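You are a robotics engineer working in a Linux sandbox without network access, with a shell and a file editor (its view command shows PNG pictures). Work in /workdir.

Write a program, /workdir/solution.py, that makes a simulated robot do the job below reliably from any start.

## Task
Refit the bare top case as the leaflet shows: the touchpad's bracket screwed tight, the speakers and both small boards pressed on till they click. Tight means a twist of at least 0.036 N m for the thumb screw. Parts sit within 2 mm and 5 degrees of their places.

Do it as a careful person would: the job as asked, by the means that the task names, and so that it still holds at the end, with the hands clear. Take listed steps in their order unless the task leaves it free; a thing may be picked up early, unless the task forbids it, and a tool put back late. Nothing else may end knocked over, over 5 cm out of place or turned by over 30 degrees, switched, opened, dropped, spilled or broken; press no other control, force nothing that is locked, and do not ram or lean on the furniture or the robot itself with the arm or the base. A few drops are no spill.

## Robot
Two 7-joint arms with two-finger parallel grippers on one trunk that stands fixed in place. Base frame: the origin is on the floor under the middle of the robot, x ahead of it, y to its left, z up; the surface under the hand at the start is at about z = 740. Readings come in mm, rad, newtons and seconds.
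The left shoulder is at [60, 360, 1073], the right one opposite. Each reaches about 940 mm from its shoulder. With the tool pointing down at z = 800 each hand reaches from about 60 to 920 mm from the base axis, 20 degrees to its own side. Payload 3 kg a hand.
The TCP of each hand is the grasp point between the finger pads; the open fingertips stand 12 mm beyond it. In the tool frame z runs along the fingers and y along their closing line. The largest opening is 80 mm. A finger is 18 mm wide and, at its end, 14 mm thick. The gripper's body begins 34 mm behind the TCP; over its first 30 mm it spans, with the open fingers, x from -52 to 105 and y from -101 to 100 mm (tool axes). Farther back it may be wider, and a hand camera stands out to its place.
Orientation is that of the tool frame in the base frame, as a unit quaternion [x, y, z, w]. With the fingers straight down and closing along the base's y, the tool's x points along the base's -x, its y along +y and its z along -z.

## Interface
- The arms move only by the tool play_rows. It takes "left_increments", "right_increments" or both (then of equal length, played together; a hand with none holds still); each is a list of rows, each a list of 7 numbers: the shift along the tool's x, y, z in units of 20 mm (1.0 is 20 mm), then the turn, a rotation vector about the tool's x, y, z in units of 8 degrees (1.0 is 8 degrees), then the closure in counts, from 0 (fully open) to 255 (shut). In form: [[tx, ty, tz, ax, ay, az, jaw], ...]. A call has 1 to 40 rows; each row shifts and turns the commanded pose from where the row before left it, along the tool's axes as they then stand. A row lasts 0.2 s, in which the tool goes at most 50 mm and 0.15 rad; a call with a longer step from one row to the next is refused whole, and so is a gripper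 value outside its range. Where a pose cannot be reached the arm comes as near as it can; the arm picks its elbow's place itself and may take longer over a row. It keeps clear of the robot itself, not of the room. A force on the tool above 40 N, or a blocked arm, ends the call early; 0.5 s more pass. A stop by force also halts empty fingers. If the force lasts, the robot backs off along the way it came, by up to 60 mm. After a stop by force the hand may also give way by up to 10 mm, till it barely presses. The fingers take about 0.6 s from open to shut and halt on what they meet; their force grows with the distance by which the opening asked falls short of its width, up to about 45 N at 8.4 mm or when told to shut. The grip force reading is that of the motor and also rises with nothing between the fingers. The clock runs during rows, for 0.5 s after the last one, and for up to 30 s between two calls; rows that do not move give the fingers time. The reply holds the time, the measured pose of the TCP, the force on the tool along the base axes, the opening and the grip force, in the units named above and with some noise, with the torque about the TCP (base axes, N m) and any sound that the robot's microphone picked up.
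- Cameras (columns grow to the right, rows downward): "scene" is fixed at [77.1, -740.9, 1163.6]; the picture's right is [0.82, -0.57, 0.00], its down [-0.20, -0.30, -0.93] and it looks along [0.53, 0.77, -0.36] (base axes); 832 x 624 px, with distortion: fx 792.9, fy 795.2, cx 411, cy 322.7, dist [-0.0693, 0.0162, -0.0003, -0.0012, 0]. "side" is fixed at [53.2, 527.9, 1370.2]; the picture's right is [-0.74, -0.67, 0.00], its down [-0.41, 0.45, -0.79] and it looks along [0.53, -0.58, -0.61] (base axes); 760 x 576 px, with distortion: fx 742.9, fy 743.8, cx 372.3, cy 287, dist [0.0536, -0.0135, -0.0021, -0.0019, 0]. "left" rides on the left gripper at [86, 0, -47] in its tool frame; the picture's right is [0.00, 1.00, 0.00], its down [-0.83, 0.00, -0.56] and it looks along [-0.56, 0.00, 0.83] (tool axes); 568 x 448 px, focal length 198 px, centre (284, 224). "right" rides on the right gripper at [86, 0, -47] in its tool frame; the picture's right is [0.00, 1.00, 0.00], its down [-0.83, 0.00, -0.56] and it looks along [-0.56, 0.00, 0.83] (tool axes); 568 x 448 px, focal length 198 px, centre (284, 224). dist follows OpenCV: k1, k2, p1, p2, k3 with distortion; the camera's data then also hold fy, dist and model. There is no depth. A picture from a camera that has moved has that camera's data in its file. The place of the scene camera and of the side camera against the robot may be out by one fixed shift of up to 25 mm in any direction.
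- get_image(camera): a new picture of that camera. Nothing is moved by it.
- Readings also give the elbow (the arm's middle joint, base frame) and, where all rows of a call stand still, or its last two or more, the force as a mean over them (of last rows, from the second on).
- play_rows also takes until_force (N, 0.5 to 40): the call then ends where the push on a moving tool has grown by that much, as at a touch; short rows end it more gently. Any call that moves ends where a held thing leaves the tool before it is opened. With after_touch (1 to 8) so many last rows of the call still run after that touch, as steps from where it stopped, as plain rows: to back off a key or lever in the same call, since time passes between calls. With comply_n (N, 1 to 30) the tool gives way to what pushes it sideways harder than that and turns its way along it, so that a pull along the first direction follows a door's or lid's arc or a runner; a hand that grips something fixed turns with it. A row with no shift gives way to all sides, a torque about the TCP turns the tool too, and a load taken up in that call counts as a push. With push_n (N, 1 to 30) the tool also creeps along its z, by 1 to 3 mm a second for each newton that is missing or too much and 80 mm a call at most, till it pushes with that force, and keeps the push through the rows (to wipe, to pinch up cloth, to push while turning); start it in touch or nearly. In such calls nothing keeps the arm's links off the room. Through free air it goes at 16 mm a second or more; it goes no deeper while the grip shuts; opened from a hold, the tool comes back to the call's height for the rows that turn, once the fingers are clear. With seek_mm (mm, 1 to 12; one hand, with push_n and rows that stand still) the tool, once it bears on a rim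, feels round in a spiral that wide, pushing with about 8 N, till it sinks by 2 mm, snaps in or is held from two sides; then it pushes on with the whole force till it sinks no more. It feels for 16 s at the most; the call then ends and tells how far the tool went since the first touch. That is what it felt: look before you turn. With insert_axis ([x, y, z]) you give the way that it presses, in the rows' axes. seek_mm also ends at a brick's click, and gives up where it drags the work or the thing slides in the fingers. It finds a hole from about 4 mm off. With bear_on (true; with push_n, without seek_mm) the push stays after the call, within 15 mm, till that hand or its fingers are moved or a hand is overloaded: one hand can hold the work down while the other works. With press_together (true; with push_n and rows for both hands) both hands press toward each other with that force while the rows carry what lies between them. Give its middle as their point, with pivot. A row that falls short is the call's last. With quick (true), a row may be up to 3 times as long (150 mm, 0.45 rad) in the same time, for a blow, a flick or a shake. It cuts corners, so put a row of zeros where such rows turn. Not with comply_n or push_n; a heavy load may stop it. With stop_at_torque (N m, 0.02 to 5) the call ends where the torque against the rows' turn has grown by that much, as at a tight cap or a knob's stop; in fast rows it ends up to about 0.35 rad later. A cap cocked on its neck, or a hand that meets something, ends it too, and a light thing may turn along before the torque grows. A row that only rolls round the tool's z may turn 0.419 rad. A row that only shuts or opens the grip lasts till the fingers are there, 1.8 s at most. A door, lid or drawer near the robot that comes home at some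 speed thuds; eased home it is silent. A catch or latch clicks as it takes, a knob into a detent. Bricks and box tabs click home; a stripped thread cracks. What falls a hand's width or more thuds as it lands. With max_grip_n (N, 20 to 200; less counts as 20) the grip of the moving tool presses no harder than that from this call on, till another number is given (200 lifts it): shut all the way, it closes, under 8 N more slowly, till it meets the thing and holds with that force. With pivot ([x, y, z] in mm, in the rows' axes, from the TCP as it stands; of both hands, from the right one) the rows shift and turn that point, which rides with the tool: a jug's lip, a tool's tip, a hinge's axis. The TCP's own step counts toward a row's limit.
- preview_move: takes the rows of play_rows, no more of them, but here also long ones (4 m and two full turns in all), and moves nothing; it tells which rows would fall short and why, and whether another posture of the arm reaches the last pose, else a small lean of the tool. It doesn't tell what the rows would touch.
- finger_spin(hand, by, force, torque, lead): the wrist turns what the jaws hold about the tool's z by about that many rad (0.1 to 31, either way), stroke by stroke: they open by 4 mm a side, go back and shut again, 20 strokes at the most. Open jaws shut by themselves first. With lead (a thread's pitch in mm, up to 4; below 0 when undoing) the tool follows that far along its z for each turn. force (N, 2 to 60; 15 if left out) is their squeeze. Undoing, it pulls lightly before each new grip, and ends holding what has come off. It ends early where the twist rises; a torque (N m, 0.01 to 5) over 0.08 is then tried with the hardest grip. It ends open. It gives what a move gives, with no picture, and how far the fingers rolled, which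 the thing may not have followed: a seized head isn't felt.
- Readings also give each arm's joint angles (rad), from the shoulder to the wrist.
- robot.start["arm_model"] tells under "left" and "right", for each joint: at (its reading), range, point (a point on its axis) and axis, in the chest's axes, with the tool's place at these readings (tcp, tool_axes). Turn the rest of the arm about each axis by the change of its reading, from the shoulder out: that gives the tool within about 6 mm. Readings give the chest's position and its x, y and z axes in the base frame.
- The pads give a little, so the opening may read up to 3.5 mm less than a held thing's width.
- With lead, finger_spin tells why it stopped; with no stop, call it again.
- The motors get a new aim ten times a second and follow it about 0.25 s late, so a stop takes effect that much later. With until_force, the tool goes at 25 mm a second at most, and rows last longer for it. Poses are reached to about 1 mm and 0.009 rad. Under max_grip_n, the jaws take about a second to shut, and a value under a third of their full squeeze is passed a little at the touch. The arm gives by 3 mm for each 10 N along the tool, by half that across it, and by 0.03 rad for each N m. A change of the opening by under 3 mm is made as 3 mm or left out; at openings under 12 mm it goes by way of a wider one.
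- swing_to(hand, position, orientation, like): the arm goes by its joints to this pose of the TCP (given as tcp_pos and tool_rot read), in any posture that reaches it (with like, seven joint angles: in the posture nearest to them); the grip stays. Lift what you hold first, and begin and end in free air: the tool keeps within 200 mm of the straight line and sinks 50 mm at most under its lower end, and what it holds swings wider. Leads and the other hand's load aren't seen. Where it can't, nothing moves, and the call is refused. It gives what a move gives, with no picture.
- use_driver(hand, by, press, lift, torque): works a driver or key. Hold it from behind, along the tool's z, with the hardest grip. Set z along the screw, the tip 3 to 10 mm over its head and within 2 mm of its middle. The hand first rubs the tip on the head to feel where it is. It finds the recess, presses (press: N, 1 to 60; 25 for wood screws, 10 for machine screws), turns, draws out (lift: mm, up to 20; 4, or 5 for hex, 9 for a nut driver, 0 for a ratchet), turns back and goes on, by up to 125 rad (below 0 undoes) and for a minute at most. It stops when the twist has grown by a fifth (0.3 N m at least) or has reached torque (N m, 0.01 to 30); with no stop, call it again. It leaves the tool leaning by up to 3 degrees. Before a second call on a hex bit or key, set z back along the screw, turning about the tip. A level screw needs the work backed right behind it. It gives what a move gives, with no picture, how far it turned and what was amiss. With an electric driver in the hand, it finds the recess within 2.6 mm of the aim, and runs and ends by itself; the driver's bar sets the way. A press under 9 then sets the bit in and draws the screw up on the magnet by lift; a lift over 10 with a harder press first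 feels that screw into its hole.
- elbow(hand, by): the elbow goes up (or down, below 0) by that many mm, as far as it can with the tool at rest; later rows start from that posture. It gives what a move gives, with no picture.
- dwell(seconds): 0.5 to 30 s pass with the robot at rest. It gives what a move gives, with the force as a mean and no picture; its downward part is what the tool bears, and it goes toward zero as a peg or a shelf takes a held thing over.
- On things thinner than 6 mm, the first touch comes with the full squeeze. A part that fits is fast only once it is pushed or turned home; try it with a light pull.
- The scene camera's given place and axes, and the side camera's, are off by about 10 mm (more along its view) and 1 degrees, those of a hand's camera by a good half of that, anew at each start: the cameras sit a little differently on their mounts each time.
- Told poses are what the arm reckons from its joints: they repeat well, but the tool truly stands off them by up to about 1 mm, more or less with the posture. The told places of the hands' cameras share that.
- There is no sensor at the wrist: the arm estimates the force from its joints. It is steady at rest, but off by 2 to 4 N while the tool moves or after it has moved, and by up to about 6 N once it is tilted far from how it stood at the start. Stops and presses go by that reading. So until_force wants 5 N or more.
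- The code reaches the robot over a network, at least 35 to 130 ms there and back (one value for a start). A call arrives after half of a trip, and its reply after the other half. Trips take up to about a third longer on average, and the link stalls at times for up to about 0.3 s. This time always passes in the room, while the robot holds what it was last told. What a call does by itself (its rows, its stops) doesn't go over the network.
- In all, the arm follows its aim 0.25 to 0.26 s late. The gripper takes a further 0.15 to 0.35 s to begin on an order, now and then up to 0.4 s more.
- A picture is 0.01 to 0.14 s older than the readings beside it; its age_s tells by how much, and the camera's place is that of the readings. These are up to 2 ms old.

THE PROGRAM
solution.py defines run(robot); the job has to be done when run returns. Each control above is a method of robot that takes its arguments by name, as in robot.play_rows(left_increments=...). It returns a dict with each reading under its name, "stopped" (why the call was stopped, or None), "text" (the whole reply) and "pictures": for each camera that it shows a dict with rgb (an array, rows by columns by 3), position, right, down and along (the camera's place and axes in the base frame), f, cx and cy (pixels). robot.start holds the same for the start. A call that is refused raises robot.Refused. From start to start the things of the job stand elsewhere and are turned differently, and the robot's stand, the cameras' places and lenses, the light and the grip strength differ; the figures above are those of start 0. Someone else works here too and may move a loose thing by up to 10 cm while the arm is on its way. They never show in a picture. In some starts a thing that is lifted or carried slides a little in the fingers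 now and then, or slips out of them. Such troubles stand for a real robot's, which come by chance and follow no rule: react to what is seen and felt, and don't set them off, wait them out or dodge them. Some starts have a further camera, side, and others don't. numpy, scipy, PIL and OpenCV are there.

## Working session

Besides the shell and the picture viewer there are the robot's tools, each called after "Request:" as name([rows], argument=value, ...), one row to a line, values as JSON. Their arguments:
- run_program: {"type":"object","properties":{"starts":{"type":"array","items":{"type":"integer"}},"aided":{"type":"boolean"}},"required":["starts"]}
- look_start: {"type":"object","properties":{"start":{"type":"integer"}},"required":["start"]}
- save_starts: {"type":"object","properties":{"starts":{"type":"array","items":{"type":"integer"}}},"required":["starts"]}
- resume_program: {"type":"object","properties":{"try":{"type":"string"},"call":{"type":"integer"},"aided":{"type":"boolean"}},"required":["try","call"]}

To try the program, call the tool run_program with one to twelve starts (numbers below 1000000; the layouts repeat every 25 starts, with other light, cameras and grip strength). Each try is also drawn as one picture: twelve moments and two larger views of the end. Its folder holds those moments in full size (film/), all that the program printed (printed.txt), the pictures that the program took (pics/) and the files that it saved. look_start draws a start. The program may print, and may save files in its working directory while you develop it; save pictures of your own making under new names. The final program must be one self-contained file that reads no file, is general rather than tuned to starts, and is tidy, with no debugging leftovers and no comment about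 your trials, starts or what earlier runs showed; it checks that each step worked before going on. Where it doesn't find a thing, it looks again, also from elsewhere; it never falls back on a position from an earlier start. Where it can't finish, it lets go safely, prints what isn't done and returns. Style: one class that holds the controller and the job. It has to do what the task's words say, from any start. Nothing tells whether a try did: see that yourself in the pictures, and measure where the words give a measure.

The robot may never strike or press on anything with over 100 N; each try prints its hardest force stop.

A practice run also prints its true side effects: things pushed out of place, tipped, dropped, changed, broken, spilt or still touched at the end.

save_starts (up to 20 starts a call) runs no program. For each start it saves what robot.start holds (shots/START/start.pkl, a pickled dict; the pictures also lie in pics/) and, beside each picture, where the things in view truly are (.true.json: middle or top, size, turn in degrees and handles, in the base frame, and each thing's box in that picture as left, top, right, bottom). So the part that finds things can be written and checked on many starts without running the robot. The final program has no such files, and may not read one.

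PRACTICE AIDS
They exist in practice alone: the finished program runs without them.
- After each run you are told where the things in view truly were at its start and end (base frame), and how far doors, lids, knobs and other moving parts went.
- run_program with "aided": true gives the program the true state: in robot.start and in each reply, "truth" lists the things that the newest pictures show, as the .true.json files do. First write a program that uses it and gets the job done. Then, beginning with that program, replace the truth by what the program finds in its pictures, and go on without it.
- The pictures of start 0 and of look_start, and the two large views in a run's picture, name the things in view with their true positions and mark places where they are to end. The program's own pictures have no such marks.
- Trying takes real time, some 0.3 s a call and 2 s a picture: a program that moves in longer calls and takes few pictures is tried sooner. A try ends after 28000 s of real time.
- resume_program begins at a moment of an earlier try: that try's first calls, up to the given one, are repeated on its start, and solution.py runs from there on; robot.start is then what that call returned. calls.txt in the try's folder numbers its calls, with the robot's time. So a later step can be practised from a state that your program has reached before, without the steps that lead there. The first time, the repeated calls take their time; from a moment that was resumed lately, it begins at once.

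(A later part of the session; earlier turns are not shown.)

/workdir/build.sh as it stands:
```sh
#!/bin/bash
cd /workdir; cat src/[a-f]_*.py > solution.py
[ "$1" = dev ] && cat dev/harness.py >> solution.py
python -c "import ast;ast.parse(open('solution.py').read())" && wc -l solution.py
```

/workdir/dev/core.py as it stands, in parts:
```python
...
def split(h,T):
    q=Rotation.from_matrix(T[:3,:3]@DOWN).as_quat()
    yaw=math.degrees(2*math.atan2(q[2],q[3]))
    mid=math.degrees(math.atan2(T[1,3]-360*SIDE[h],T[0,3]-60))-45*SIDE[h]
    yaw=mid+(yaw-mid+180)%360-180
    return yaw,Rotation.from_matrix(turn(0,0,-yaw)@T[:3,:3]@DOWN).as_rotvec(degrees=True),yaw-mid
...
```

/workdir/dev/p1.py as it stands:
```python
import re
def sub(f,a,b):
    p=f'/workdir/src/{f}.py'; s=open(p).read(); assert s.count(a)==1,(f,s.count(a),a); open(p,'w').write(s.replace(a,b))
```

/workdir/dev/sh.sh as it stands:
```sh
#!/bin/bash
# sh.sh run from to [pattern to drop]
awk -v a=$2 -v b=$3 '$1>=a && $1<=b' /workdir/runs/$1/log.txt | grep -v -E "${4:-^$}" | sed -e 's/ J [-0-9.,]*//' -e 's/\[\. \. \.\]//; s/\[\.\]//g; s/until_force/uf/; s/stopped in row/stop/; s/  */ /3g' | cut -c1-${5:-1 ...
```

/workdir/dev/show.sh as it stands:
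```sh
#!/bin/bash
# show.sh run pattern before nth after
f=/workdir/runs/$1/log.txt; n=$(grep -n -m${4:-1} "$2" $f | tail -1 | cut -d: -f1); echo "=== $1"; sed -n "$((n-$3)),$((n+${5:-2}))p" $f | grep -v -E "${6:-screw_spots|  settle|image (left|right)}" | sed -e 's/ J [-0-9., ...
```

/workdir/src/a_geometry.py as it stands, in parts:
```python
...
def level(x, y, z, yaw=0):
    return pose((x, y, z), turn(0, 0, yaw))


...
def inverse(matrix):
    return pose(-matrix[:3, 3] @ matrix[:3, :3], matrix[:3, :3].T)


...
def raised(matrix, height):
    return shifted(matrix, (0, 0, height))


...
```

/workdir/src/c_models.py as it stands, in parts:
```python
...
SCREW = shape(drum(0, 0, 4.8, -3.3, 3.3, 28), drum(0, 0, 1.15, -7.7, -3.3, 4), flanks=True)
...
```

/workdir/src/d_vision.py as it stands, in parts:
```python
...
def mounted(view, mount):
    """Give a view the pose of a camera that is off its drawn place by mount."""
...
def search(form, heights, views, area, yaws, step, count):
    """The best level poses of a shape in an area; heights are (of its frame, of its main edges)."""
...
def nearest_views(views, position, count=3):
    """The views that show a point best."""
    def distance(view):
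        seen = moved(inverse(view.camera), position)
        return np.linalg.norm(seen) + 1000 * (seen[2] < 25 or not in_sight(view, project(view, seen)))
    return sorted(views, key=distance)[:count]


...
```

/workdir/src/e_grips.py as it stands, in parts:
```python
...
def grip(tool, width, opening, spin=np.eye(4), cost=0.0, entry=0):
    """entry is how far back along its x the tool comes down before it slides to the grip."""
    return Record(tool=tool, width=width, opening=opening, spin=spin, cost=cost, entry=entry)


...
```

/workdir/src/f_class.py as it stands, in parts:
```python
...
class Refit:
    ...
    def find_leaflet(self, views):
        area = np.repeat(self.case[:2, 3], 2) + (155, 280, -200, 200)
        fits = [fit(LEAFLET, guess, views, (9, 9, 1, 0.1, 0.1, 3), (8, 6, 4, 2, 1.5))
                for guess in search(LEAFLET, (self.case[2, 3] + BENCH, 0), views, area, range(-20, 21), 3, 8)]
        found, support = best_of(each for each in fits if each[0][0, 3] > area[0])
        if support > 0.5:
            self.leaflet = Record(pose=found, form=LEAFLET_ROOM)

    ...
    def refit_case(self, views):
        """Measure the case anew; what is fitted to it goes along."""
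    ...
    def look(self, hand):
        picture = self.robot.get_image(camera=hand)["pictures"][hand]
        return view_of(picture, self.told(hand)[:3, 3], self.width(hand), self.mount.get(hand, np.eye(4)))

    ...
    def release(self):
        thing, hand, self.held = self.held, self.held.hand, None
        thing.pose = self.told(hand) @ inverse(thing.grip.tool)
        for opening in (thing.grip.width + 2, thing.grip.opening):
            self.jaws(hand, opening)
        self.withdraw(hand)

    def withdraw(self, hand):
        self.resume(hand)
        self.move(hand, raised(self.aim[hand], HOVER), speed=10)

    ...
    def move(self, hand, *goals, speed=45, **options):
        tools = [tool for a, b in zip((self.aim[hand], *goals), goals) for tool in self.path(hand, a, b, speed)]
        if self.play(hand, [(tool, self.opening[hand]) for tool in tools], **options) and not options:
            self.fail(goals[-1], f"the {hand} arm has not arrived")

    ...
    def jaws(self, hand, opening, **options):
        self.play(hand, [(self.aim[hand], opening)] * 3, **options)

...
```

View /tmp/a.png

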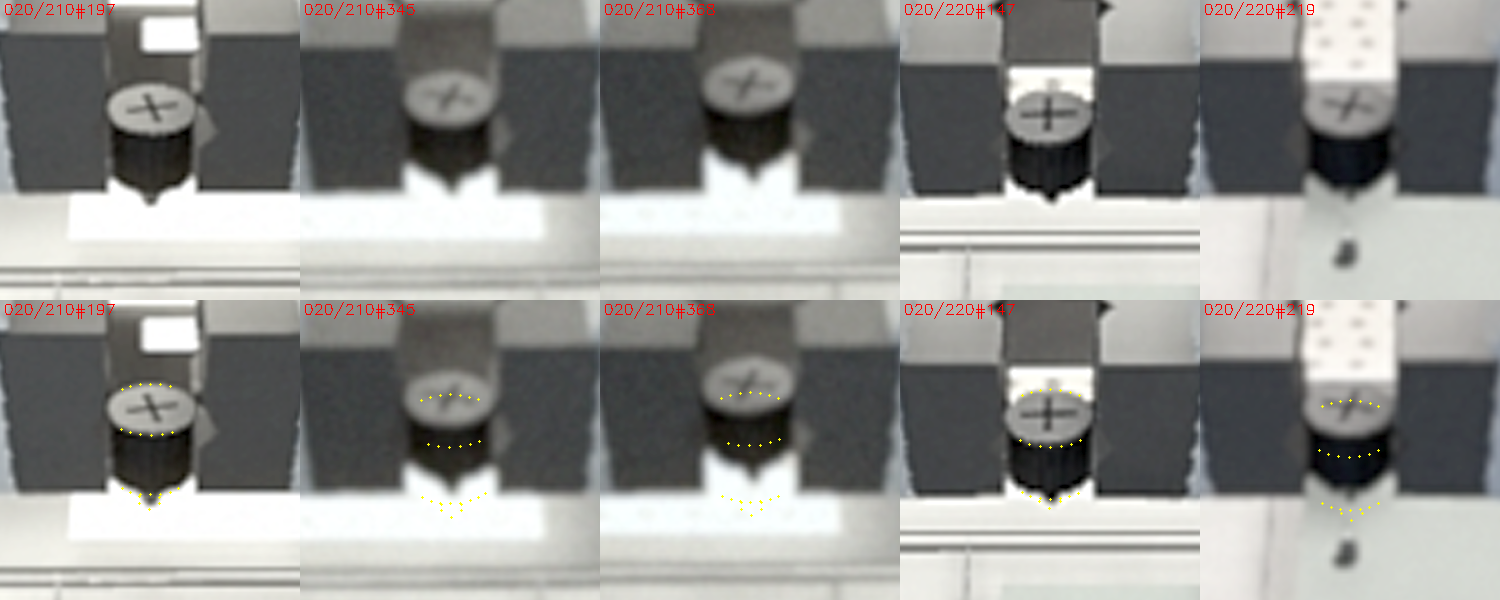

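```bash
cd /workdir; dev/show.sh 020_start201 "install !! .*slipped" 16 1 14 "screw_spots|  settle|image|fit ";  dev/show.sh 020_start223 "install !! .*slipped" 14 1 14 "screw_spots|  settle|image|fit "; grep -h -B1 swing_to runs/020_start2{08,10}/log.txt | cut -c1-130
```

```text
=== 020_start201
 238.2    come_down right <33.0 -31.7 21.2 y141.3 t0.0>
 238.2      #137 r 3 <32.5 -31.3 30.5 y141.5 t0.4> w 21.6 F [0.4, 0.4, -0.9] 
 239.5      #138 r 1 <32.5 -31.3 30.7 y141.5 t0.3> w 21.6 F [0.3, 0.5, -0.9] 
 240.2      #139 r 1 <32.9 -32.1 31.8 y141.4 t0.3> w 21.6 F [-0.3, 0.2, -0.5] 
 241.0     #140 r 5 <32.5 -31.4 21.0 y141.5 t0.3> w 21.6 F [-1.2, -1.3, 0.6] uf=6 
 242.6    #141 r 3 <32.4 -31.5 20.9 y141.5 t0.3> w 13.2 F [-1.1, -1.2, 0.5] max_grip_n=200 
 244.2   lift right
 244.2    #142 r 4 <32.9 -31.8 32.4 y141.4 t0.3> w 13.2 F [-1.1, -1.1, -0.8] uf=15 
 245.6    #143 r 2 <33.0 -32.1 45.9 y141.4 t0.4> w 13.2 F [-0.8, -0.6, -0.7] 
 246.6   lower_onto <-50.1 0.0 -3.8 y0.0 t0.0>
 246.6    line_up <-50.1 0.0 -3.8 y0.0 t0.0>
 246.6     #144 r 20 <-19.3 -0.7 43.6 y53.7 t0.1> w 0.0 F [-1.1, -0.8, -0.7] stop 12 (right hand): the held thing left the tool; the commanded pose is now the measured on
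 249.3    line_up !! RuntimeError('it has slipped out of the fingers')
 249.3   lower_onto !! RuntimeError('it has slipped out of the fingers')
 249.3  install !! RuntimeError('it has slipped out of the fingers')
 249.3  install touchpad <-50.1 0.0 -3.8 y0.0 t0.0>
 249.3   make_room touchpad<-5.2 -11.8 -0.0 y53.7 t0.1> <-50.1 0.0 -3.8 y0.0 t0.0>
 249.3   plan touchpad<-5.2 -11.8 -0.0 y53.7 t0.1> [40] [[<-50.2 0.0 -3.8 y0.0 t0.0> 0]] -> plan(right c0.4 w14 <-50.2 0.0 -3.8 y0.0 t0.0>) 
 249.3   examine touchpad<-5.2 -11.8 -0.0 y53.7 t0.1> right
 249.3    #145 r 3 <17.9 26.7 39.9 y59.9 t0.5> w 79.7 F [-1.3, -1.5, -0.3] 
 250.6    #147 r 18 <-49.4 -12.1 40.2 y179.9 t0.2> w 79.7 F [-0.7, -0.2, 0.4] 
 254.9    recognise touchpad<-5.2 -11.8 -0.0 y53.7 t0.1>
 254.9     fit_part touchpad <-5.2 -11.8 -0.0 y53.7 t0.1> [. .] [10] -> [<-5.1 -12.0 0.3 y-125.4 t0.0> 0.22] 
 254.9     find_part touchpad [. .] [4] 751.98 [10] -> [<6.4 -13.4 0.6 y68.1 t0.0> 0.81] 
 254.9    recognise -> <6.4 -13.4 0.6 y68.1 t0.0> 
 254.9   sits touchpad<6.4 -13.4 0.6 y68.1 t0.0> <-50.1 0.0 -3.8 y0.0 t0.0>
 254.9   sits -> False 
=== 020_start223
 141.6      #80 l 3 <120.5 178.4 25.5 y6.5 t2.2> w 22.1 F [-0.2, 0.0, -0.2] 
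 143.0      #81 l 1 <120.4 178.5 26.9 y6.5 t2.2> w 22.1 F [0.0, -0.3, 0.3] 
 143.8      #82 l 1 <120.5 178.5 26.9 y6.5 t2.2> w 22.1 F [0.0, -0.2, 0.3] 
 144.5     #83 l 5 <120.1 177.5 16.6 y6.5 t2.2> w 22.1 F [-0.2, -0.5, 1.2] uf=6 
 146.1    #84 l 3 <120.1 177.5 16.7 y6.5 t2.2> w 13.1 F [-0.2, -0.5, 1.3] max_grip_n=200 
 147.6   lift left
 147.6    #85 l 4 <119.7 177.6 28.3 y6.5 t2.2> w 13.1 F [-0.3, -0.9, -0.6] uf=15 
 149.0    #86 l 2 <119.8 177.5 41.0 y6.5 t2.2> w 13.1 F [0.1, -1.0, -1.1] 
 149.9   lower_onto <-50.1 0.0 -3.8 y0.0 t0.0>
 149.9    line_up <-50.1 0.0 -3.8 y0.0 t0.0>
 149.9     #87 l 26 <20.1 84.0 41.2 y-103.6 t0.9> w 0.0 F [0.2, 0.2, -0.2] stop 15 (left hand): the held thing left the tool; the commanded pose is now the measured one
 153.2    line_up !! RuntimeError('it has slipped out of the fingers')
 153.2   lower_onto !! RuntimeError('it has slipped out of the fingers')
 153.2  install !! RuntimeError('it has slipped out of the fingers')
 153.2  install touchpad <-50.1 0.0 -3.8 y0.0 t0.0>
 153.2   make_room touchpad<37.3 79.5 0.0 y76.4 t0.1> <-50.1 0.0 -3.8 y0.0 t0.0>
 153.2   plan touchpad<37.3 79.5 0.0 y76.4 t0.1> [40] [[<-50.1 -0.0 -3.8 y0.0 t0.0> 0]] -> plan(left c0.4 w14 <-50.1 -0.0 -3.8 y0.0 t0.0>) 
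 153.2   examine touchpad<37.3 79.5 0.0 y76.4 t0.1> left
 153.2    #88 l 3 <29.5 35.0 39.8 y-100.1 t0.1> w 79.7 F [-1.1, 1.1, 0.9] 
 154.6    #90 l 18 <79.5 95.2 40.2 y20.1 t0.2> w 79.7 F [-0.1, -1.5, 0.6] 
 158.8    recognise touchpad<37.3 79.5 0.0 y76.4 t0.1>
 158.8     fit_part touchpad <37.3 79.5 0.0 y76.4 t0.1> [. .] [10] -> [<37.3 79.4 -0.2 y77.3 t0.1> 0.17] 
 158.8     find_part touchpad [. .] [4] 751.93 [10] -> [<56.9 104.5 3.2 y98.8 t3.1> 0.82] 
 158.8    recognise -> <56.9 104.5 3.2 y98.8 t3.1> 
 158.8    #92 l 3 <99.4 120.0 43.1 y20.0 t0.2> w 79.7 F [-1.2, -1.1, 0.1] 
 804.1  #367 l 1 <-273.5 481.5 238.5 y-10.0 t0.3> w 20.4 F [0.8, 0.5, -0.1] J -2.6,1.0,2.1,2.8,-0.9,1.2,0.1  
 804.9  #368 l swing_to <-274.2 480.3 238.0 y-10.0 t0.3> w 20.4 F [-0.1, 1.0, -0.6] J 0.1,-0.7,-0.6,2.9,-0.5,1.0,-0.2 position=[35
--
 880.8  #406 l 2 <-273.6 479.7 238.3 y-9.8 t0.2> w 20.4 F [-0.1, -1.1, -0.8] J -2.6,1.0,2.1,2.8,-0.9,1.2,0.1  
 881.8  #407 l swing_to <-274.0 479.8 238.2 y-10.0 t0.1> w 20.4 F [0.5, -1.7, -0.2] J 0.1,-0.7,-0.6,2.9,-0.5,1.0,-0.3 position=[35
 888.0  #408 r 14 <-276.1 -519.4 237.2 y9.6 t0.3> w 14.4 F [1.1, -0.8, 1.0] J 0.6,-1.1,-1.1,2.8,-0.9,1.3,0.1  
 891.4  #409 r swing_to <-274.7 -520.4 237.3 y10.0 t0.0> w 14.4 F [0.0, 0.5, 1.6] J -0.2,-0.6,-0.3,2.9,-0.2,0.9,-0.4 position=[350
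--
 310.4  #178 l 2 <-325.5 429.4 238.1 y-10.0 t0.3> w 20.4 F [1.4, 0.7, -0.5] J -2.6,1.1,2.1,2.8,-0.9,1.3,0.1  
 311.5  #179 l swing_to <-325.2 429.3 238.5 y-9.8 t0.3> w 20.4 F [1.2, 1.0, 0.5] J 0.0,-0.7,-0.5,2.9,-0.4,0.9,-0.3 position=[350.0
--
 937.1  #446 r 15 <-328.9 -570.1 235.6 y9.9 t0.5> w 15.5 F [-0.7, -0.1, -0.5] J -1.3,-0.9,0.8,2.8,0.7,1.1,-1.2  
 940.8  #447 r swing_to <-326.3 -569.6 237.3 y10.2 t0.3> w 15.5 F [-0.6, -0.7, -1.8] J 0.0,-0.7,-0.5,2.9,-0.4,0.9,-0.3 position=[3
--
1004.5  #480 l 1 <-324.5 430.1 238.8 y-10.0 t0.5> w 20.4 F [0.4, 0.3, -1.0] J -2.6,1.0,2.2,2.8,-0.8,1.2,0.0  
1005.3  #481 l swing_to <-324.8 430.9 238.9 y-10.0 t0.3> w 20.4 F [0.2, 0.4, -0.4] J 0.0,-0.7,-0.5,2.9,-0.4,0.9,-0.3 position=[350
```

```bash
cd /workdir; cp -r src src_v3; cd dev; cat > p3.py <<'E'
from p1 import sub
sub('f_class','''        for opening in (thing.grip.width + 2, thing.grip.opening):
            self.jaws(hand, opening)
        self.withdraw(hand)
''','''        self.jaws(hand, thing.grip.width + 2)
        if thing.form is not SCREW:
            self.move(hand, raised(self.aim[hand], 4), speed=2)
        self.jaws(hand, thing.grip.opening)
        self.withdraw(hand)
''')
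sub('f_class','''    def release(self):
''','''    def release(self):
        """Open the fingers; at a part only a little at first, until they are well above the case's rim."""
''')
sub('c_models','width=16.5, tip=4.4','width=16.5, tip=5')
sub('c_models','width=54, tip=2.2','width=54, tip=2.7')
sub('e_grips','180, 0, 0, -3.8)','180, 0, 0, -4.2)')
sub('f_class','self.mount = {}','self.mount, self.case_seen_by = {}, {}')
sub('f_class','self.refit_case(part.views)','self.refit_case(part.hand, part.views)')
sub('f_class','''                self.mount[hand], self.case = mount, case
            views += [mounted(view, self.mount[hand]) for view in own]
        self.things = [thing for thing in self.things if thing.done or thing.attached or thing.form is SCREW]
        self.refit_case(nearest_views(views, self.case[:3, 3], 4))
''','''                self.mount[hand], self.case = mount, case
            views += [mounted(view, self.mount[hand]) for view in own]
            self.refit_case(hand, nearest_views(own, self.case[:3, 3]))
''')
sub('f_class','''        self.surveys += 1
        views = []
''','''        self.surveys += 1
        self.things = [thing for thing in self.things if thing.done or thing.attached or thing.form is SCREW]
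        views = []
''')
sub('f_class','''        self.refit_case(views)
''','''        self.refit_case(hand, views)
''')
sub('f_class','self.refit_case([view])','self.refit_case(hand, [view])')
sub('f_class','''    def refit_case(self, views):
        """Measure the case anew; what is fitted to it goes along."""
''','''    def refit_case(self, hand, views):
        """Measure the case anew in views of one hand, since each arm reckons its place a little differently."""
''')
sub('f_class','''            raise RuntimeError("the case is not where it was")
        for thing in self.things:
            if thing.done or thing.attached:
                thing.pose = found @ inverse(self.case) @ thing.pose
        self.case = found
''','''            raise RuntimeError("the case is not where it was")
        self.case_seen_by[hand] = found
        self.reckon_like(hand)

    def reckon_like(self, hand):
        """Take the case, with what is fitted to it, to lie where a hand has last seen it."""
        case = self.case_seen_by.get(hand, self.case)
        for thing in self.things:
            if thing.done or thing.attached:
                thing.pose = case @ inverse(self.case) @ thing.pose
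        self.case = case
''')
sub('f_class','''    def look(self, hand):
''','''    def look(self, hand):
        self.reckon_like(hand)
''')
E
python p3.py; grep -n "def survey" -A32 ../src/f_class.py
```

```text
293:    def survey(self):
294-        """Look the job board over with both hands, each time from other places, and note what lies where."""
295-        ahead, inward, lower, swing = [(0, 0, 0, 0), (40, -40, 20, -30), (-40, 60, 20, 30)][self.surveys % 3]
296-        self.surveys += 1
297-        self.things = [thing for thing in self.things if thing.done or thing.attached or thing.form is SCREW]
298-        views = []
299-        for hand, side in SIDE.items():
300-            own, self.opening[hand] = [], WIDE
301-            for x, y, z, yaw, lean in LOOKOUTS + OUTPOSTS:
302-                place = pose((x + ahead, side * (y - inward * (y > 100)), max(z - lower, 65)), pointing(side * (yaw + swing), lean))
303-                self.travel(hand, self.within_reach(hand, self.case @ place))
304-                own.append(self.look(hand))
305-            if hand not in self.mount:
306-                mount, case, support = calibrate(own[:len(LOOKOUTS)], self.case)
307-                if support < 0.6:
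308-                    raise RuntimeError(f"the {hand} camera does not show the case clearly")
309-                self.mount[hand], self.case = mount, case
310-            views += [mounted(view, self.mount[hand]) for view in own]
311-            self.refit_case(hand, nearest_views(own, self.case[:3, 3]))
312-        self.find_leaflet(views)
313-        area = np.repeat(self.case[:2, 3], 2) + (-250, 220, -432, 432)
314-        for kind in (BRACKET, TOUCHPAD, SPEAKER, SPEAKER, PORT_BOARD, BAR, POWER_BOARD):
315-            if sum(thing.kind is kind for thing in self.things) < 1 + (kind is SPEAKER):
316-                found, support = find_part(kind, views, area, self.case[2, 3], self.things)
317-                if support > 0.5:
318-                    self.add(kind, found)
319-        self.spots = self.screw_spots(views, area, 10)
320-
321-    def find_leaflet(self, views):
322-        area = np.repeat(self.case[:2, 3], 2) + (155, 280, -200, 200)
323-        fits = [fit(LEAFLET, guess, views, (9, 9, 1, 0.1, 0.1, 3), (8, 6, 4, 2, 1.5))
324-                for guess in search(LEAFLET, (self.case[2, 3] + BENCH, 0), views, area, range(-20, 21), 3, 8)]
325-        found, support = best_of(each for each in fits if each[0][0, 3] > area[0])
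```

```bash
cd /workdir/dev; cat > p3.py <<'E'
from p1 import sub
line='''        self.things = [thing for thing in self.things if thing.done or thing.attached or thing.form is SCREW]
'''
sub('f_class',line,'')
sub('f_class','''        self.find_leaflet(views)
''',line+'''        self.find_leaflet(views)
''')
sub('f_class','''        hand, start = screw.hand, self.case @ screw.axis @ level(0, 0, 2.4, -43)
''','''        hand, start = screw.hand, self.case_seen_by[screw.hand] @ screw.axis @ level(0, 0, 2.4, -43)
''')
E
python p3.py; cd ..; ./build.sh dev; cd dev; (seq 0 24 | OMP_NUM_THREADS=1 xargs -P2 -n13 python t15.py) | grep -c -v "FAIL\|>NONE"; cd ..; for s in 201 214 215 218 208; do grep -h "!!" runs/020_start$s/log.txt | grep -v "install !!\|fasten !!" | cut -c1-100; done
```

```text
1598 solution.py
25
 249.3    line_up !! RuntimeError('it has slipped out of the fingers')
 249.3   lower_onto !! RuntimeError('it has slipped out of the fingers')
 511.3     set_down !! RuntimeError('it has slipped out of the fingers')
 511.3    put_down !! RuntimeError('it has slipped out of the fingers')
 511.3   set_aside !! RuntimeError('it has slipped out of the fingers')
 393.6    confirm !! RuntimeError('it has been moved')
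 393.6   take !! RuntimeError('it has been moved')
 253.7    take !! RuntimeError('the fingers have missed it')
 253.7   set_aside !! RuntimeError('the fingers have missed it')
 349.9     confirm !! RuntimeError('it has been moved')
 349.9    take !! RuntimeError('it has been moved')
 349.9   set_aside !! RuntimeError('it has been moved')
 387.4   examine !! RuntimeError('it is not where it was seen')
 399.5   examine !! RuntimeError('it is not where it was seen')
 435.6   examine !! RuntimeError('it is not where it was seen')
 456.4   examine !! RuntimeError('it is not where it was seen')
 490.5   examine !! RuntimeError('it is not where it was seen')
 501.2   examine !! RuntimeError('it is not where it was seen')
1361.2   examine !! RuntimeError('the left arm has not arrived')
 667.4     confirm !! RuntimeError('it has been moved')
 667.4    take !! RuntimeError('it has been moved')
 667.4   set_aside !! RuntimeError('it has been moved')
```

```bash
cd /workdir; dev/sh.sh 020_start215 306 520 '#|settle|  fit screw|  fit CASE' 190 | head -90
```

```text
 306.4    put_down 
 306.4     set_down <-175.0 -120.0 3.2 y90.0 t0.0>
 319.6      release 
 323.2  fasten -> False 
 323.2  fasten <-32.1 54.5 10.5 y0.0 t0.0>
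 323.2   make_room screw<-174.5 -119.7 3.4 y90.1 t0.5> <-32.1 54.5 10.5 y0.0 t0.0>
 323.2   examine screw<-174.5 -119.7 3.4 y90.1 t0.5>
 333.2    recognise screw<-174.5 -119.7 3.4 y90.1 t0.5>
 333.2     fit_screw [550.59 0.23 755.3 ] [. bracket<-49.9 0.2 3.1 y0.1 t0.1>] -> [<-169.8 -123.3 0.8 y84.8 t90.0> 0.30] 
 333.2     screw_spots [4] 2 screw<-174.5 -119.7 3.4 y90.1 t0.5> -> [[551.09 -9.77 753.6 ] [518.09 105.73 745.6 ]] 
 333.2     fit_screw [551.09 -9.77 753.6 ] [. bracket<-49.9 0.2 3.1 y0.1 t0.1>] -> [<-174.1 -129.6 1.7 y-88.0 t90.0> 0.83] 
 333.2     fit_screw [518.09 105.73 745.6 ] [. bracket<-49.9 0.2 3.1 y0.1 t0.1>] -> [<-202.7 -11.1 -1.3 y112.7 t180.0> 0.29] 
 333.2    recognise -> <-174.1 -129.6 1.7 y-88.0 t90.0> 
 333.2   set_aside screw<-174.1 -129.6 1.7 y-88.0 t90.0>
 333.2    plan screw<-174.1 -129.6 1.7 y-88.0 t90.0> -> plan(left c1.5 w2.3 None) 
 333.2    take screw<-174.1 -129.6 1.7 y-88.0 t90.0> plan(left c1.5 w2.3 None)
 349.9     confirm screw<-174.1 -129.6 1.7 y-88.0 t90.0> .
 349.9     confirm !! RuntimeError('it has been moved')
 349.9    take !! RuntimeError('it has been moved')
 349.9   set_aside !! RuntimeError('it has been moved')
 349.9  fasten !! RuntimeError('it has been moved')
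 355.9  fasten <-32.1 54.5 10.5 y0.0 t0.0>
 355.9   make_room screw<-174.1 -129.6 1.7 y-88.0 t90.0> <-32.1 54.5 10.5 y0.0 t0.0>
 355.9   examine screw<-174.1 -129.6 1.7 y-88.0 t90.0>
 366.4    recognise screw<-174.1 -129.6 1.7 y-88.0 t90.0>
 366.4     fit_screw [551.02 -9.67 753.58] [. bracket<-49.9 0.2 3.1 y0.1 t0.1>] -> [<-175.3 -133.8 0.6 y-84.0 t90.0> 0.03] 
 366.4     screw_spots [4] 2 screw<-174.1 -129.6 1.7 y-88.0 t90.0> -> [[ 479.52 -124.67 745.6 ] [652.02 -13.67 758.1 ]] 
 366.4     fit_screw [ 479.52 -124.67 745.6 ] [. bracket<-49.9 0.2 3.1 y0.1 t0.1>] -> [<-248.4 -240.6 -5.3 y23.9 t46.0> 0.53] 
 366.4     fit_screw [652.02 -13.67 758.1 ] [. bracket<-49.9 0.2 3.1 y0.1 t0.1>] -> [<-71.2 -138.3 5.8 y-180.0 t46.0> 0.60] 
 366.4    recognise -> <-71.2 -138.3 5.8 y-180.0 t46.0> 
 376.7    recognise screw<-71.2 -138.3 5.8 y-180.0 t46.0>
 376.7     fit_screw [653.93 -18.4 757.79] [. bracket<-49.9 0.2 3.1 y0.1 t0.1>] -> [<-69.1 -136.0 5.4 y144.1 t46.0> 0.27] 
 376.7     screw_spots [4] 2 screw<-71.2 -138.3 5.8 y-180.0 t46.0> -> [[705.43 -94.4 753.6 ] [721.93 -83.9 753.6 ]] 
 376.7     fit_screw [705.43 -94.4 753.6 ] [. bracket<-49.9 0.2 3.1 y0.1 t0.1>] -> [<-24.4 -212.1 2.5 y0.0 t46.0> 0.57] 
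 376.7     fit_screw [721.93 -83.9 753.6 ] [. bracket<-49.9 0.2 3.1 y0.1 t0.1>] -> [<-9.3 -200.5 1.3 y156.2 t46.0> 0.67] 
 376.7    recognise -> <-9.3 -200.5 1.3 y156.2 t46.0> 
 387.4    recognise screw<-9.3 -200.5 1.3 y156.2 t46.0>
 387.4     fit_screw [715.75 -80.53 753.22] [. bracket<-49.9 0.2 3.1 y0.1 t0.1>] -> [<-10.8 -198.7 1.8 y-84.4 t90.0> 0.38] 
 387.4     screw_spots [4] 2 screw<-9.3 -200.5 1.3 y156.2 t46.0> -> [[621.75 -12.53 753.6 ] [ 606.75 -171.53 753.6 ]] 
 387.4     fit_screw [621.75 -12.53 753.6 ] [. bracket<-49.9 0.2 3.1 y0.1 t0.1>] -> [<-102.3 -130.3 1.8 y-36.2 t46.0> 1.01] 
 387.4     fit_screw [ 606.75 -171.53 753.6 ] [. bracket<-49.9 0.2 3.1 y0.1 t0.1>] -> [<-118.0 -297.6 2.6 y-179.5 t46.0> 0.50] 
 387.4    recognise -> <-102.3 -130.3 1.8 y-36.2 t46.0> 
 387.4   examine !! RuntimeError('it is not where it was seen')
 387.4  fasten !! RuntimeError('it is not where it was seen')
 387.4  fasten <-32.1 54.5 10.5 y0.0 t0.0>
 387.4   examine screw<72.8 -146.5 1.9 y0.0 t0.0>
 399.5    recognise screw<72.8 -146.5 1.9 y0.0 t0.0>
 399.5     fit_screw [797.9 -26.53 753.95] [. bracket<-49.9 0.2 3.1 y0.1 t0.1>] -> [<78.6 -146.6 -0.1 y-95.0 t90.0> 0.46] 
 399.5     screw_spots [4] 2 screw<72.8 -146.5 1.9 y0.0 t0.0> -> [[ 715.9 -156.53 753.6 ] [718.9 69.97 758.6 ]] 
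 399.5     fit_screw [ 715.9 -156.53 753.6 ] [. bracket<-49.9 0.2 3.1 y0.1 t0.1>] -> [<-9.9 -276.4 1.5 y11.6 t90.0> 0.39] 
 399.5     fit_screw [718.9 69.97 758.6 ] [. bracket<-49.9 0.2 3.1 y0.1 t0.1>] -> [<-6.9 -49.2 6.6 y179.8 t46.0> 0.39] 
 399.5   examine !! RuntimeError('it is not where it was seen')
 399.5   examine screw<12.8 147.5 1.7 y0.0 t0.0>
 415.6    recognise screw<12.8 147.5 1.7 y0.0 t0.0>
 415.6     fit_screw [737.9 267.47 753.95] [. bracket<-49.9 0.2 3.1 y0.1 t0.1>] -> [<16.5 148.1 1.4 y-107.9 t46.0> 0.22] 
 415.6     screw_spots [4] 2 screw<12.8 147.5 1.7 y0.0 t0.0> -> [[796.9 267.97 753.6 ] [676.9 152.47 762.31]] 
 415.6     fit_screw [796.9 267.97 753.6 ] [. bracket<-49.9 0.2 3.1 y0.1 t0.1>] -> [<75.1 148.1 0.8 y156.4 t46.0> 0.55] 
 415.6     fit_screw [676.9 152.47 762.31] [. bracket<-49.9 0.2 3.1 y0.1 t0.1>] -> [<-47.7 29.7 9.9 y83.8 t46.0> 0.47] 
 415.6    recognise -> <75.1 148.1 0.8 y156.4 t46.0> 
 425.0    recognise screw<75.1 148.1 0.8 y156.4 t46.0>
 425.0     fit_screw [800.21 268.07 753.04] [. bracket<-49.9 0.2 3.1 y0.1 t0.1>] -> [<79.7 147.9 1.1 y156.1 t46.0> 0.45] 
 425.0     screw_spots [4] 2 screw<75.1 148.1 0.8 y156.4 t46.0> -> [[686.71 151.57 762.31] [673.21 325.57 753.6 ]] 
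 425.0     fit_screw [686.71 151.57 762.31] [. bracket<-49.9 0.2 3.1 y0.1 t0.1>] -> [<-37.3 28.6 10.3 y-180.0 t46.0> 0.56] 
 425.0     fit_screw [673.21 325.57 753.6 ] [. bracket<-49.9 0.2 3.1 y0.1 t0.1>] -> [<-55.0 208.5 1.2 y-84.1 t46.0> 0.53] 
 425.0    recognise -> <-37.3 28.6 10.3 y-180.0 t46.0> 
 435.6    recognise screw<-37.3 28.6 10.3 y-180.0 t46.0>
 435.6     fit_screw [687.86 148.51 762.4 ] [. bracket<-49.9 0.2 3.1 y0.1 t0.1>] -> [<-43.3 22.4 8.3 y105.7 t90.0> 0.30] 
 435.6     screw_spots [4] 2 screw<-37.3 28.6 10.3 y-180.0 t46.0> -> [[718.36 131.01 758.6 ] [718.36 170.01 758.6 ]] 
 435.6     fit_screw [718.36 131.01 758.6 ] [. bracket<-49.9 0.2 3.1 y0.1 t0.1>] -> [<-4.7 9.8 4.9 y-86.3 t90.0> 0.36] 
 435.6     fit_screw [718.36 170.01 758.6 ] [. bracket<-49.9 0.2 3.1 y0.1 t0.1>] -> [<-8.9 48.9 7.1 y-119.5 t46.0> 0.38] 
 435.6   examine !! RuntimeError('it is not where it was seen')
 435.6   examine screw<12.8 126.5 6.8 y0.0 t0.0>
 446.3    recognise screw<12.8 126.5 6.8 y0.0 t0.0>
 446.3     fit_screw [737.9 246.47 758.95] [. bracket<-49.9 0.2 3.1 y0.1 t0.1>] -> [<15.1 124.5 6.5 y84.3 t46.0> 0.33] 
 446.3     screw_spots [4] 2 screw<12.8 126.5 6.8 y0.0 t0.0> -> [[675.4 150.97 762.31] [673.9 149.47 762.31]] 
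 446.3     fit_screw [675.4 150.97 762.31] [. bracket<-49.9 0.2 3.1 y0.1 t0.1>] -> [<-46.0 25.3 9.2 y-0.3 t90.0> 0.52] 
 446.3     fit_screw [673.9 149.47 762.31] [. bracket<-49.9 0.2 3.1 y0.1 t0.1>] -> [<-46.1 24.7 7.5 y-2.2 t90.0> 0.50] 
 446.3    recognise -> <-46.0 25.3 9.2 y-0.3 t90.0> 
 456.4    recognise screw<-46.0 25.3 9.2 y-0.3 t90.0>
 456.4     fit_screw [679.15 145.26 761.25] [. bracket<-49.9 0.2 3.1 y0.1 t0.1>] -> [<-51.7 21.9 8.3 y84.4 t90.0> 0.40] 
 456.4     screw_spots [4] 2 screw<-46.0 25.3 9.2 y-0.3 t90.0> -> [[699.15 237.26 758.6 ] [718.65 130.76 758.6 ]] 
 456.4     fit_screw [699.15 237.26 758.6 ] [. bracket<-49.9 0.2 3.1 y0.1 t0.1>] -> [<-31.0 119.7 5.3 y-72.2 t46.0> 0.47] 
 456.4     fit_screw [718.65 130.76 758.6 ] [. bracket<-49.9 0.2 3.1 y0.1 t0.1>] -> [<-4.8 12.6 4.9 y-86.1 t90.0> 0.35] 
 456.4   examine !! RuntimeError('it is not where it was seen')
 456.4   examine screw<12.8 110.0 6.8 y0.0 t0.0>
 467.3    recognise screw<12.8 110.0 6.8 y0.0 t0.0>
 467.3     fit_screw [737.9 229.97 758.95] [. bracket<-49.9 0.2 3.1 y0.1 t0.1>] -> [<12.9 107.0 6.8 y-36.2 t46.0> 0.23] 
 467.3     screw_spots [4] 2 screw<12.8 110.0 6.8 y0.0 t0.0> -> [[672.4 147.97 762.31] [778.9 327.97 753.6 ]] 
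 467.3     fit_screw [672.4 147.97 762.31] [. bracket<-49.9 0.2 3.1 y0.1 t0.1>] -> [<-47.2 29.7 9.8 y-95.4 t46.0> 0.51] 
 467.3     fit_screw [778.9 327.97 753.6 ] [. bracket<-49.9 0.2 3.1 y0.1 t0.1>] -> [<58.1 212.5 1.0 y-143.5 t46.0> 0.53] 
```

```bash
cd /workdir; cat > dev/t37.py <<'E'
import glob,re,sys
for f in sorted(sum((glob.glob(f'/workdir/runs/{r}_*/log.txt') for r in sys.argv[1:]),[])):
    L=open(f).read().split('\n'); out=[]
    for i,l in enumerate(L):
        m=re.search(r' set_down <(\S+) (\S+) (\S+) y\S+ t([\d.]+)>',l)
        if not m: continue
        x,y,z,t=map(float,m.groups())
        if abs(z-3.2)>.3 or t>5: continue
        kind='H' if any('hand_over' in k for k in L[max(0,i-22):i]) else 's'
        for j in range(i,len(L)):
            n=re.search(r'recognise screw<(\S+) (\S+)',L[j])
            if n and abs(float(n[1])-x)<5 and abs(float(n[2])-y)<5:
                k=next((k for k in L[j:j+12] if 'recognise ->' in k),'None'); r=re.search(r't([\d.]+)>',k)
                out.append(kind+':'+(str(round(float(r[1]))) if r else 'lost')); break
    print(f.split('/')[-2],' '.join(out))
E
python dev/t37.py 016 017 018 020
```

```text
016_start100 
016_start101 
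016_start104 
016_start108 
016_start110 
016_start112 
016_start115 
016_start116 
016_start118 
016_start119 
016_start122 
016_start124 
017_start144 s:0
017_start147 
018_start127 
018_start128 
018_start130 s:0 s:0
018_start131 
018_start132 H:0
018_start134 s:0 s:0
018_start136 s:0
018_start138 
018_start139 s:0 s:90 H:0 s:46 s:0
018_start142 s:0 s:0
018_start146 s:0 H:0
018_start172 H:0
020_start200 s:0 s:0 s:0
020_start201 s:0 H:90 H:0
020_start203 s:0
020_start204 H:0
020_start208 H:0 H:90 H:0
020_start210 H:0 H:0 s:0 s:0 H:0
020_start211 H:0 s:0
020_start214 s:0 H:0 s:0
020_start215 H:90 H:0
020_start218 H:0 s:0
020_start220 s:0 s:0
020_start223 s:0
```

```bash
cd /workdir; for a in "201 1" "208 2" "215 1" "208 1" "210 1"; do set -- $a; dev/show.sh 020_start$1 " hand_over" 0 $2 24 "screw_spots|  settle|image|fit |make_room|fasten" | cut -c1-125 | head -21; done
```

```text
=== 020_start201
 484.8    hand_over 
 484.8     #268 l 14 <-150.2 45.2 42.0 y-90.3 t30.1> w 1.4 F [0.2, 1.1, 0.1] 
 488.2     #269 r 17 <-151.2 -30.3 76.2 y-89.7 t59.9> w 24.2 F [-5.3, -0.4, 0.2] 
 492.2      #270 r 6 <-151.3 13.0 51.5 y-89.7 t59.9> w 24.2 F [-3.7, -0.6, 0.6] 
 494.0      #271 r 1 <-149.7 11.8 50.5 y-89.7 t59.9> w 24.2 F [-4.0, 0.4, 0.1] 
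 494.8      #272 r 1 <-150.4 11.7 51.3 y-89.7 t59.9> w 24.2 F [-4.2, 0.8, 0.0] 
 495.5     #273 r 5 <-150.4 20.3 46.4 y-89.7 t59.9> w 24.2 F [-4.3, 0.6, 0.4] uf=6 
 497.1     #274 r 3 <-150.3 20.5 46.5 y-89.9 t59.9> w 8.6 F [-2.9, -1.5, 0.4] max_grip_n=20 
 499.1     #275 l 3 <-150.3 45.3 41.9 y-90.3 t30.1> w 20.4 F [0.6, 0.4, -1.2] 
 500.6     #276 l 5 <-150.4 105.0 41.5 y-90.3 t30.1> w 20.4 F [-0.2, 1.2, -1.8] 
 502.2    put_down 
 502.2     set_down <-175.0 30.0 3.2 y90.0 t0.0>
 502.2      #277 l 13 <-324.8 530.0 237.6 y-10.1 t0.3> w 20.4 F [0.4, 0.2, -0.7] 
 505.7      #278 r 30 <-176.0 29.5 49.9 y83.3 t2.2> w 0.0 F [-1.0, -1.8, 0.5] stop 26 (right hand): the held thing left the t
 511.3     set_down !! RuntimeError('it has slipped out of the fingers')
 511.3    put_down !! RuntimeError('it has slipped out of the fingers')
 511.3   set_aside !! RuntimeError('it has slipped out of the fingers')
 511.3  #279 l 1 <-324.4 529.7 237.6 y-10.1 t0.3> w 20.4 F [-0.5, -1.7, -1.2] 
 512.1  #280 l swing_to <-325.3 529.9 237.7 y-9.9 t0.3> w 20.4 F [-0.2, 1.2, -1.9] position=[350.0, 500.0, 990.0] orientation
 518.4   examine screw<-175.9 29.9 -0.1 y83.3 t0.0>
=== 020_start208
 771.4    hand_over 
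 771.4     #352 l 6 <-149.7 -4.1 41.8 y-90.0 t30.0> w 1.5 F [-0.4, 1.1, 0.6] 
 773.3     #353 r 17 <-150.4 -79.7 75.3 y-90.2 t60.1> w 24.1 F [-2.0, -0.3, 0.8] 
 777.3      #354 r 6 <-150.5 -36.9 50.9 y-90.0 t60.1> w 24.1 F [-1.8, 0.6, -0.2] 
 779.1      #355 r 1 <-149.6 -36.9 51.0 y-90.1 t60.1> w 24.1 F [-2.2, 0.6, 0.0] 
 780.0     #356 r 5 <-149.9 -28.5 45.8 y-90.0 t60.1> w 24.1 F [-1.5, 0.9, 1.3] uf=6 
 781.6     #357 r 3 <-149.8 -28.6 45.8 y-90.0 t60.1> w 8.1 F [-1.9, 0.7, 1.9] max_grip_n=20 
 783.8     #358 l 3 <-149.6 -4.2 41.8 y-90.0 t30.0> w 20.4 F [0.6, 0.8, 0.3] 
 785.5     #359 l 5 <-149.9 55.8 40.9 y-90.0 t30.0> w 20.4 F [0.3, -0.8, -0.8] 
 787.1    put_down 
 787.1     set_down <-175.0 -30.0 3.2 y90.0 t0.0>
 787.1      #360 l 13 <-273.7 481.4 238.0 y-10.0 t0.3> w 20.4 F [-0.6, 0.1, 1.2] 
 790.4      #361 r 30 <-175.8 -29.6 38.7 y90.1 t0.2> w 8.5 F [1.2, -0.7, 1.1] 
 797.1      #362 r 3 <-175.5 -29.1 19.8 y90.1 t0.2> w 8.5 F [1.2, -1.0, 1.0] 
 798.3      #363 r 9 <-175.9 -29.1 13.9 y90.1 t0.2> w 8.5 F [0.4, -1.7, 1.8] uf=6 stop 6 (right hand): FORCE
 800.2      release 
 800.2       #364 r 3 <-175.9 -29.1 13.9 y90.1 t0.2> w 11.5 F [0.4, -1.7, 1.5] 
 801.4       #365 r 3 <-175.9 -29.1 13.9 y90.1 t0.2> w 14.4 F [0.3, -1.7, 1.5] 
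 802.6       #366 r 4 <-175.6 -29.4 38.9 y90.1 t0.2> w 14.4 F [-0.4, 0.0, -0.1] 
 804.1  #367 l 1 <-273.5 481.5 238.5 y-10.0 t0.3> w 20.4 F [0.8, 0.5, -0.1] 
=== 020_start215
 290.4    hand_over 
 290.4     #188 l 12 <-150.8 -104.0 41.4 y-90.2 t30.0> w 1.5 F [-2.7, 2.4, -0.9] 
 293.3     #189 r 17 <-150.1 -180.4 76.6 y-90.3 t60.2> w 24.6 F [1.8, 1.0, 2.2] 
 297.3      #190 r 6 <-149.6 -136.9 52.1 y-90.2 t60.2> w 24.6 F [0.3, 0.7, 3.6] 
 299.1      #191 r 1 <-150.7 -136.9 50.7 y-90.2 t60.2> w 24.6 F [0.4, 0.9, 4.2] 
 299.8     #192 r 5 <-150.7 -128.2 45.9 y-90.2 t60.2> w 24.6 F [-0.3, 0.6, 3.6] uf=6 
 301.4     #193 r 3 <-150.8 -128.5 46.0 y-90.2 t60.2> w 8.6 F [-0.7, -0.1, 4.0] max_grip_n=20 
 303.5     #194 l 3 <-150.7 -103.9 41.4 y-90.3 t30.0> w 20.4 F [-1.8, 2.6, -1.1] 
 304.9     #195 l 5 <-150.3 -43.9 42.4 y-90.2 t30.0> w 20.4 F [-1.8, 1.5, -0.8] 
 306.4    put_down 
 306.4     set_down <-175.0 -120.0 3.2 y90.0 t0.0>
 306.4      #196 l 14 <-374.1 381.7 239.1 y-10.1 t0.2> w 20.4 F [0.5, 2.6, -0.4] 
 309.8      #197 r 30 <-173.6 -120.0 40.7 y90.1 t0.5> w 8.6 F [-1.5, -0.2, -0.4] 
 316.6      #198 r 3 <-175.0 -120.1 19.2 y90.1 t0.5> w 8.6 F [0.3, -0.5, 1.1] 
 317.7      #199 r 9 <-174.6 -119.7 14.1 y90.1 t0.5> w 8.6 F [-0.7, 0.5, 2.0] uf=6 stop 7 (right hand): FORCE
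 319.6      release 
 319.6       #200 r 3 <-174.6 -119.7 14.1 y90.1 t0.5> w 11.8 F [-0.6, 0.5, 1.9] 
 320.8       #201 r 3 <-174.6 -119.7 14.1 y90.1 t0.5> w 14.7 F [-0.6, 0.5, 1.9] 
 321.9       #202 r 4 <-175.1 -120.1 39.5 y90.1 t0.5> w 14.7 F [-0.5, -1.2, -0.6] 
 323.2   examine screw<-174.5 -119.7 3.4 y90.1 t0.5>
=== 020_start208
 383.2    hand_over 
 383.2     #193 l 28 <-150.0 -3.2 105.6 y89.8 t90.0> w 1.5 F [0.0, 1.3, -0.8] 
 389.5     #194 r 19 <-148.1 -91.7 103.3 y-90.5 t90.0> w 24.4 F [-2.5, 0.0, -1.3] 
 393.9      #195 r 6 <-150.5 -39.8 106.0 y-90.5 t89.9> w 24.4 F [-3.6, 0.4, -1.7] 
 395.7      #196 r 1 <-149.7 -40.6 105.1 y-90.5 t89.9> w 24.4 F [-2.4, 0.3, -1.3] 
 396.6      #197 r 1 <-149.7 -40.5 105.1 y-90.5 t89.9> w 24.4 F [-2.4, 0.4, -1.3] 
 397.4     #198 r 5 <-150.0 -30.8 105.3 y-90.3 t89.9> w 24.4 F [-3.3, 0.9, -0.8] uf=6 
 399.0     #199 r 3 <-149.9 -30.9 105.3 y-90.3 t89.9> w 8.5 F [-3.1, 0.8, -0.8] max_grip_n=20 
 401.2     #200 l 3 <-150.1 -3.2 105.1 y89.8 t90.0> w 20.4 F [0.6, 0.9, 0.0] 
 402.9     #201 l 5 <-150.3 57.4 105.2 y89.9 t90.1> w 20.4 F [0.1, 0.5, -1.5] 
 404.5    put_down 
 404.5     set_down <-175.0 -30.0 3.2 y90.0 t0.0>
 404.5      #202 l 19 <-273.3 481.5 237.5 y-10.2 t0.1> w 20.4 F [0.0, -0.4, -0.9] 
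 409.0      #203 r 28 <-174.4 -30.0 39.2 y89.7 t0.2> w 8.5 F [-0.8, -0.3, -0.3] 
 415.2      #204 r 3 <-175.1 -30.0 19.6 y89.6 t0.2> w 8.5 F [-0.6, -2.0, 0.8] 
 416.5      #205 r 9 <-174.0 -30.1 15.3 y89.6 t0.2> w 8.5 F [-0.1, -1.8, 3.0] uf=6 stop 5 (right hand): FORCE
 418.2      release 
 418.2       #206 r 3 <-174.0 -30.1 15.3 y89.6 t0.2> w 11.5 F [-0.1, -1.6, 2.7] 
 419.4       #207 r 3 <-174.3 -29.9 15.2 y89.6 t0.2> w 14.4 F [0.8, -1.1, 1.2] 
 420.7       #208 r 4 <-174.4 -30.0 40.6 y89.7 t0.2> w 14.4 F [0.8, -0.8, -0.6] 
=== 020_start210
 276.2    hand_over 
 276.2     #162 l 6 <-150.9 -55.5 41.1 y-89.9 t29.7> w 1.4 F [2.0, 1.4, 0.1] 
 278.1     #163 r 17 <-148.2 -133.2 72.7 y-90.7 t60.1> w 23.8 F [-0.2, -1.4, -0.8] 
 282.1      #164 r 6 <-150.6 -89.1 49.2 y-90.7 t60.1> w 23.8 F [-1.3, -1.1, -1.7] 
 284.0      #165 r 1 <-150.2 -88.3 50.2 y-90.7 t60.1> w 23.8 F [-1.4, -0.7, -1.6] 
 284.8      #166 r 1 <-150.2 -88.3 50.2 y-90.7 t60.1> w 23.8 F [-1.4, -0.7, -1.5] 
 285.6     #167 r 5 <-150.5 -80.0 45.0 y-90.7 t60.1> w 23.8 F [-1.6, -0.5, -1.8] uf=6 
 287.3     #168 r 3 <-151.0 -80.0 45.0 y-90.6 t60.2> w 8.5 F [-2.2, 0.0, -2.2] max_grip_n=20 
 289.1     #169 l 3 <-150.6 -55.2 41.4 y-89.9 t29.7> w 20.4 F [1.4, 1.0, 0.6] 
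 290.7     #170 l 5 <-150.9 4.4 41.8 y-89.9 t29.7> w 20.4 F [0.8, -3.7, -0.3] 
 292.4    put_down 
 292.4     set_down <-175.0 -60.0 3.2 y90.0 t0.0>
 292.4      #171 l 13 <-327.1 428.5 239.0 y-10.0 t0.3> w 20.4 F [1.0, 1.1, -0.7] 
 296.4      #172 r 30 <-174.7 -60.1 38.8 y89.5 t0.2> w 8.5 F [-1.0, -1.2, 0.0] 
 303.0      #173 r 3 <-174.2 -59.8 19.9 y89.5 t0.3> w 8.5 F [-0.4, 0.1, -0.4] 
 304.2      #174 r 9 <-173.9 -60.1 13.5 y89.5 t0.3> w 9.0 F [-0.6, -0.5, -1.6] uf=6 stop 8 (right hand): FORCE
 306.6      release 
 306.6       #175 r 3 <-173.9 -60.2 13.4 y89.5 t0.3> w 11.9 F [-0.5, -0.5, -1.5] 
 307.8       #176 r 3 <-173.9 -60.2 13.4 y89.5 t0.3> w 14.8 F [-0.6, -0.6, -1.5] 
 309.0       #177 r 4 <-174.9 -60.2 38.4 y89.5 t0.3> w 14.8 F [-1.2, -1.2, -1.1] 
```

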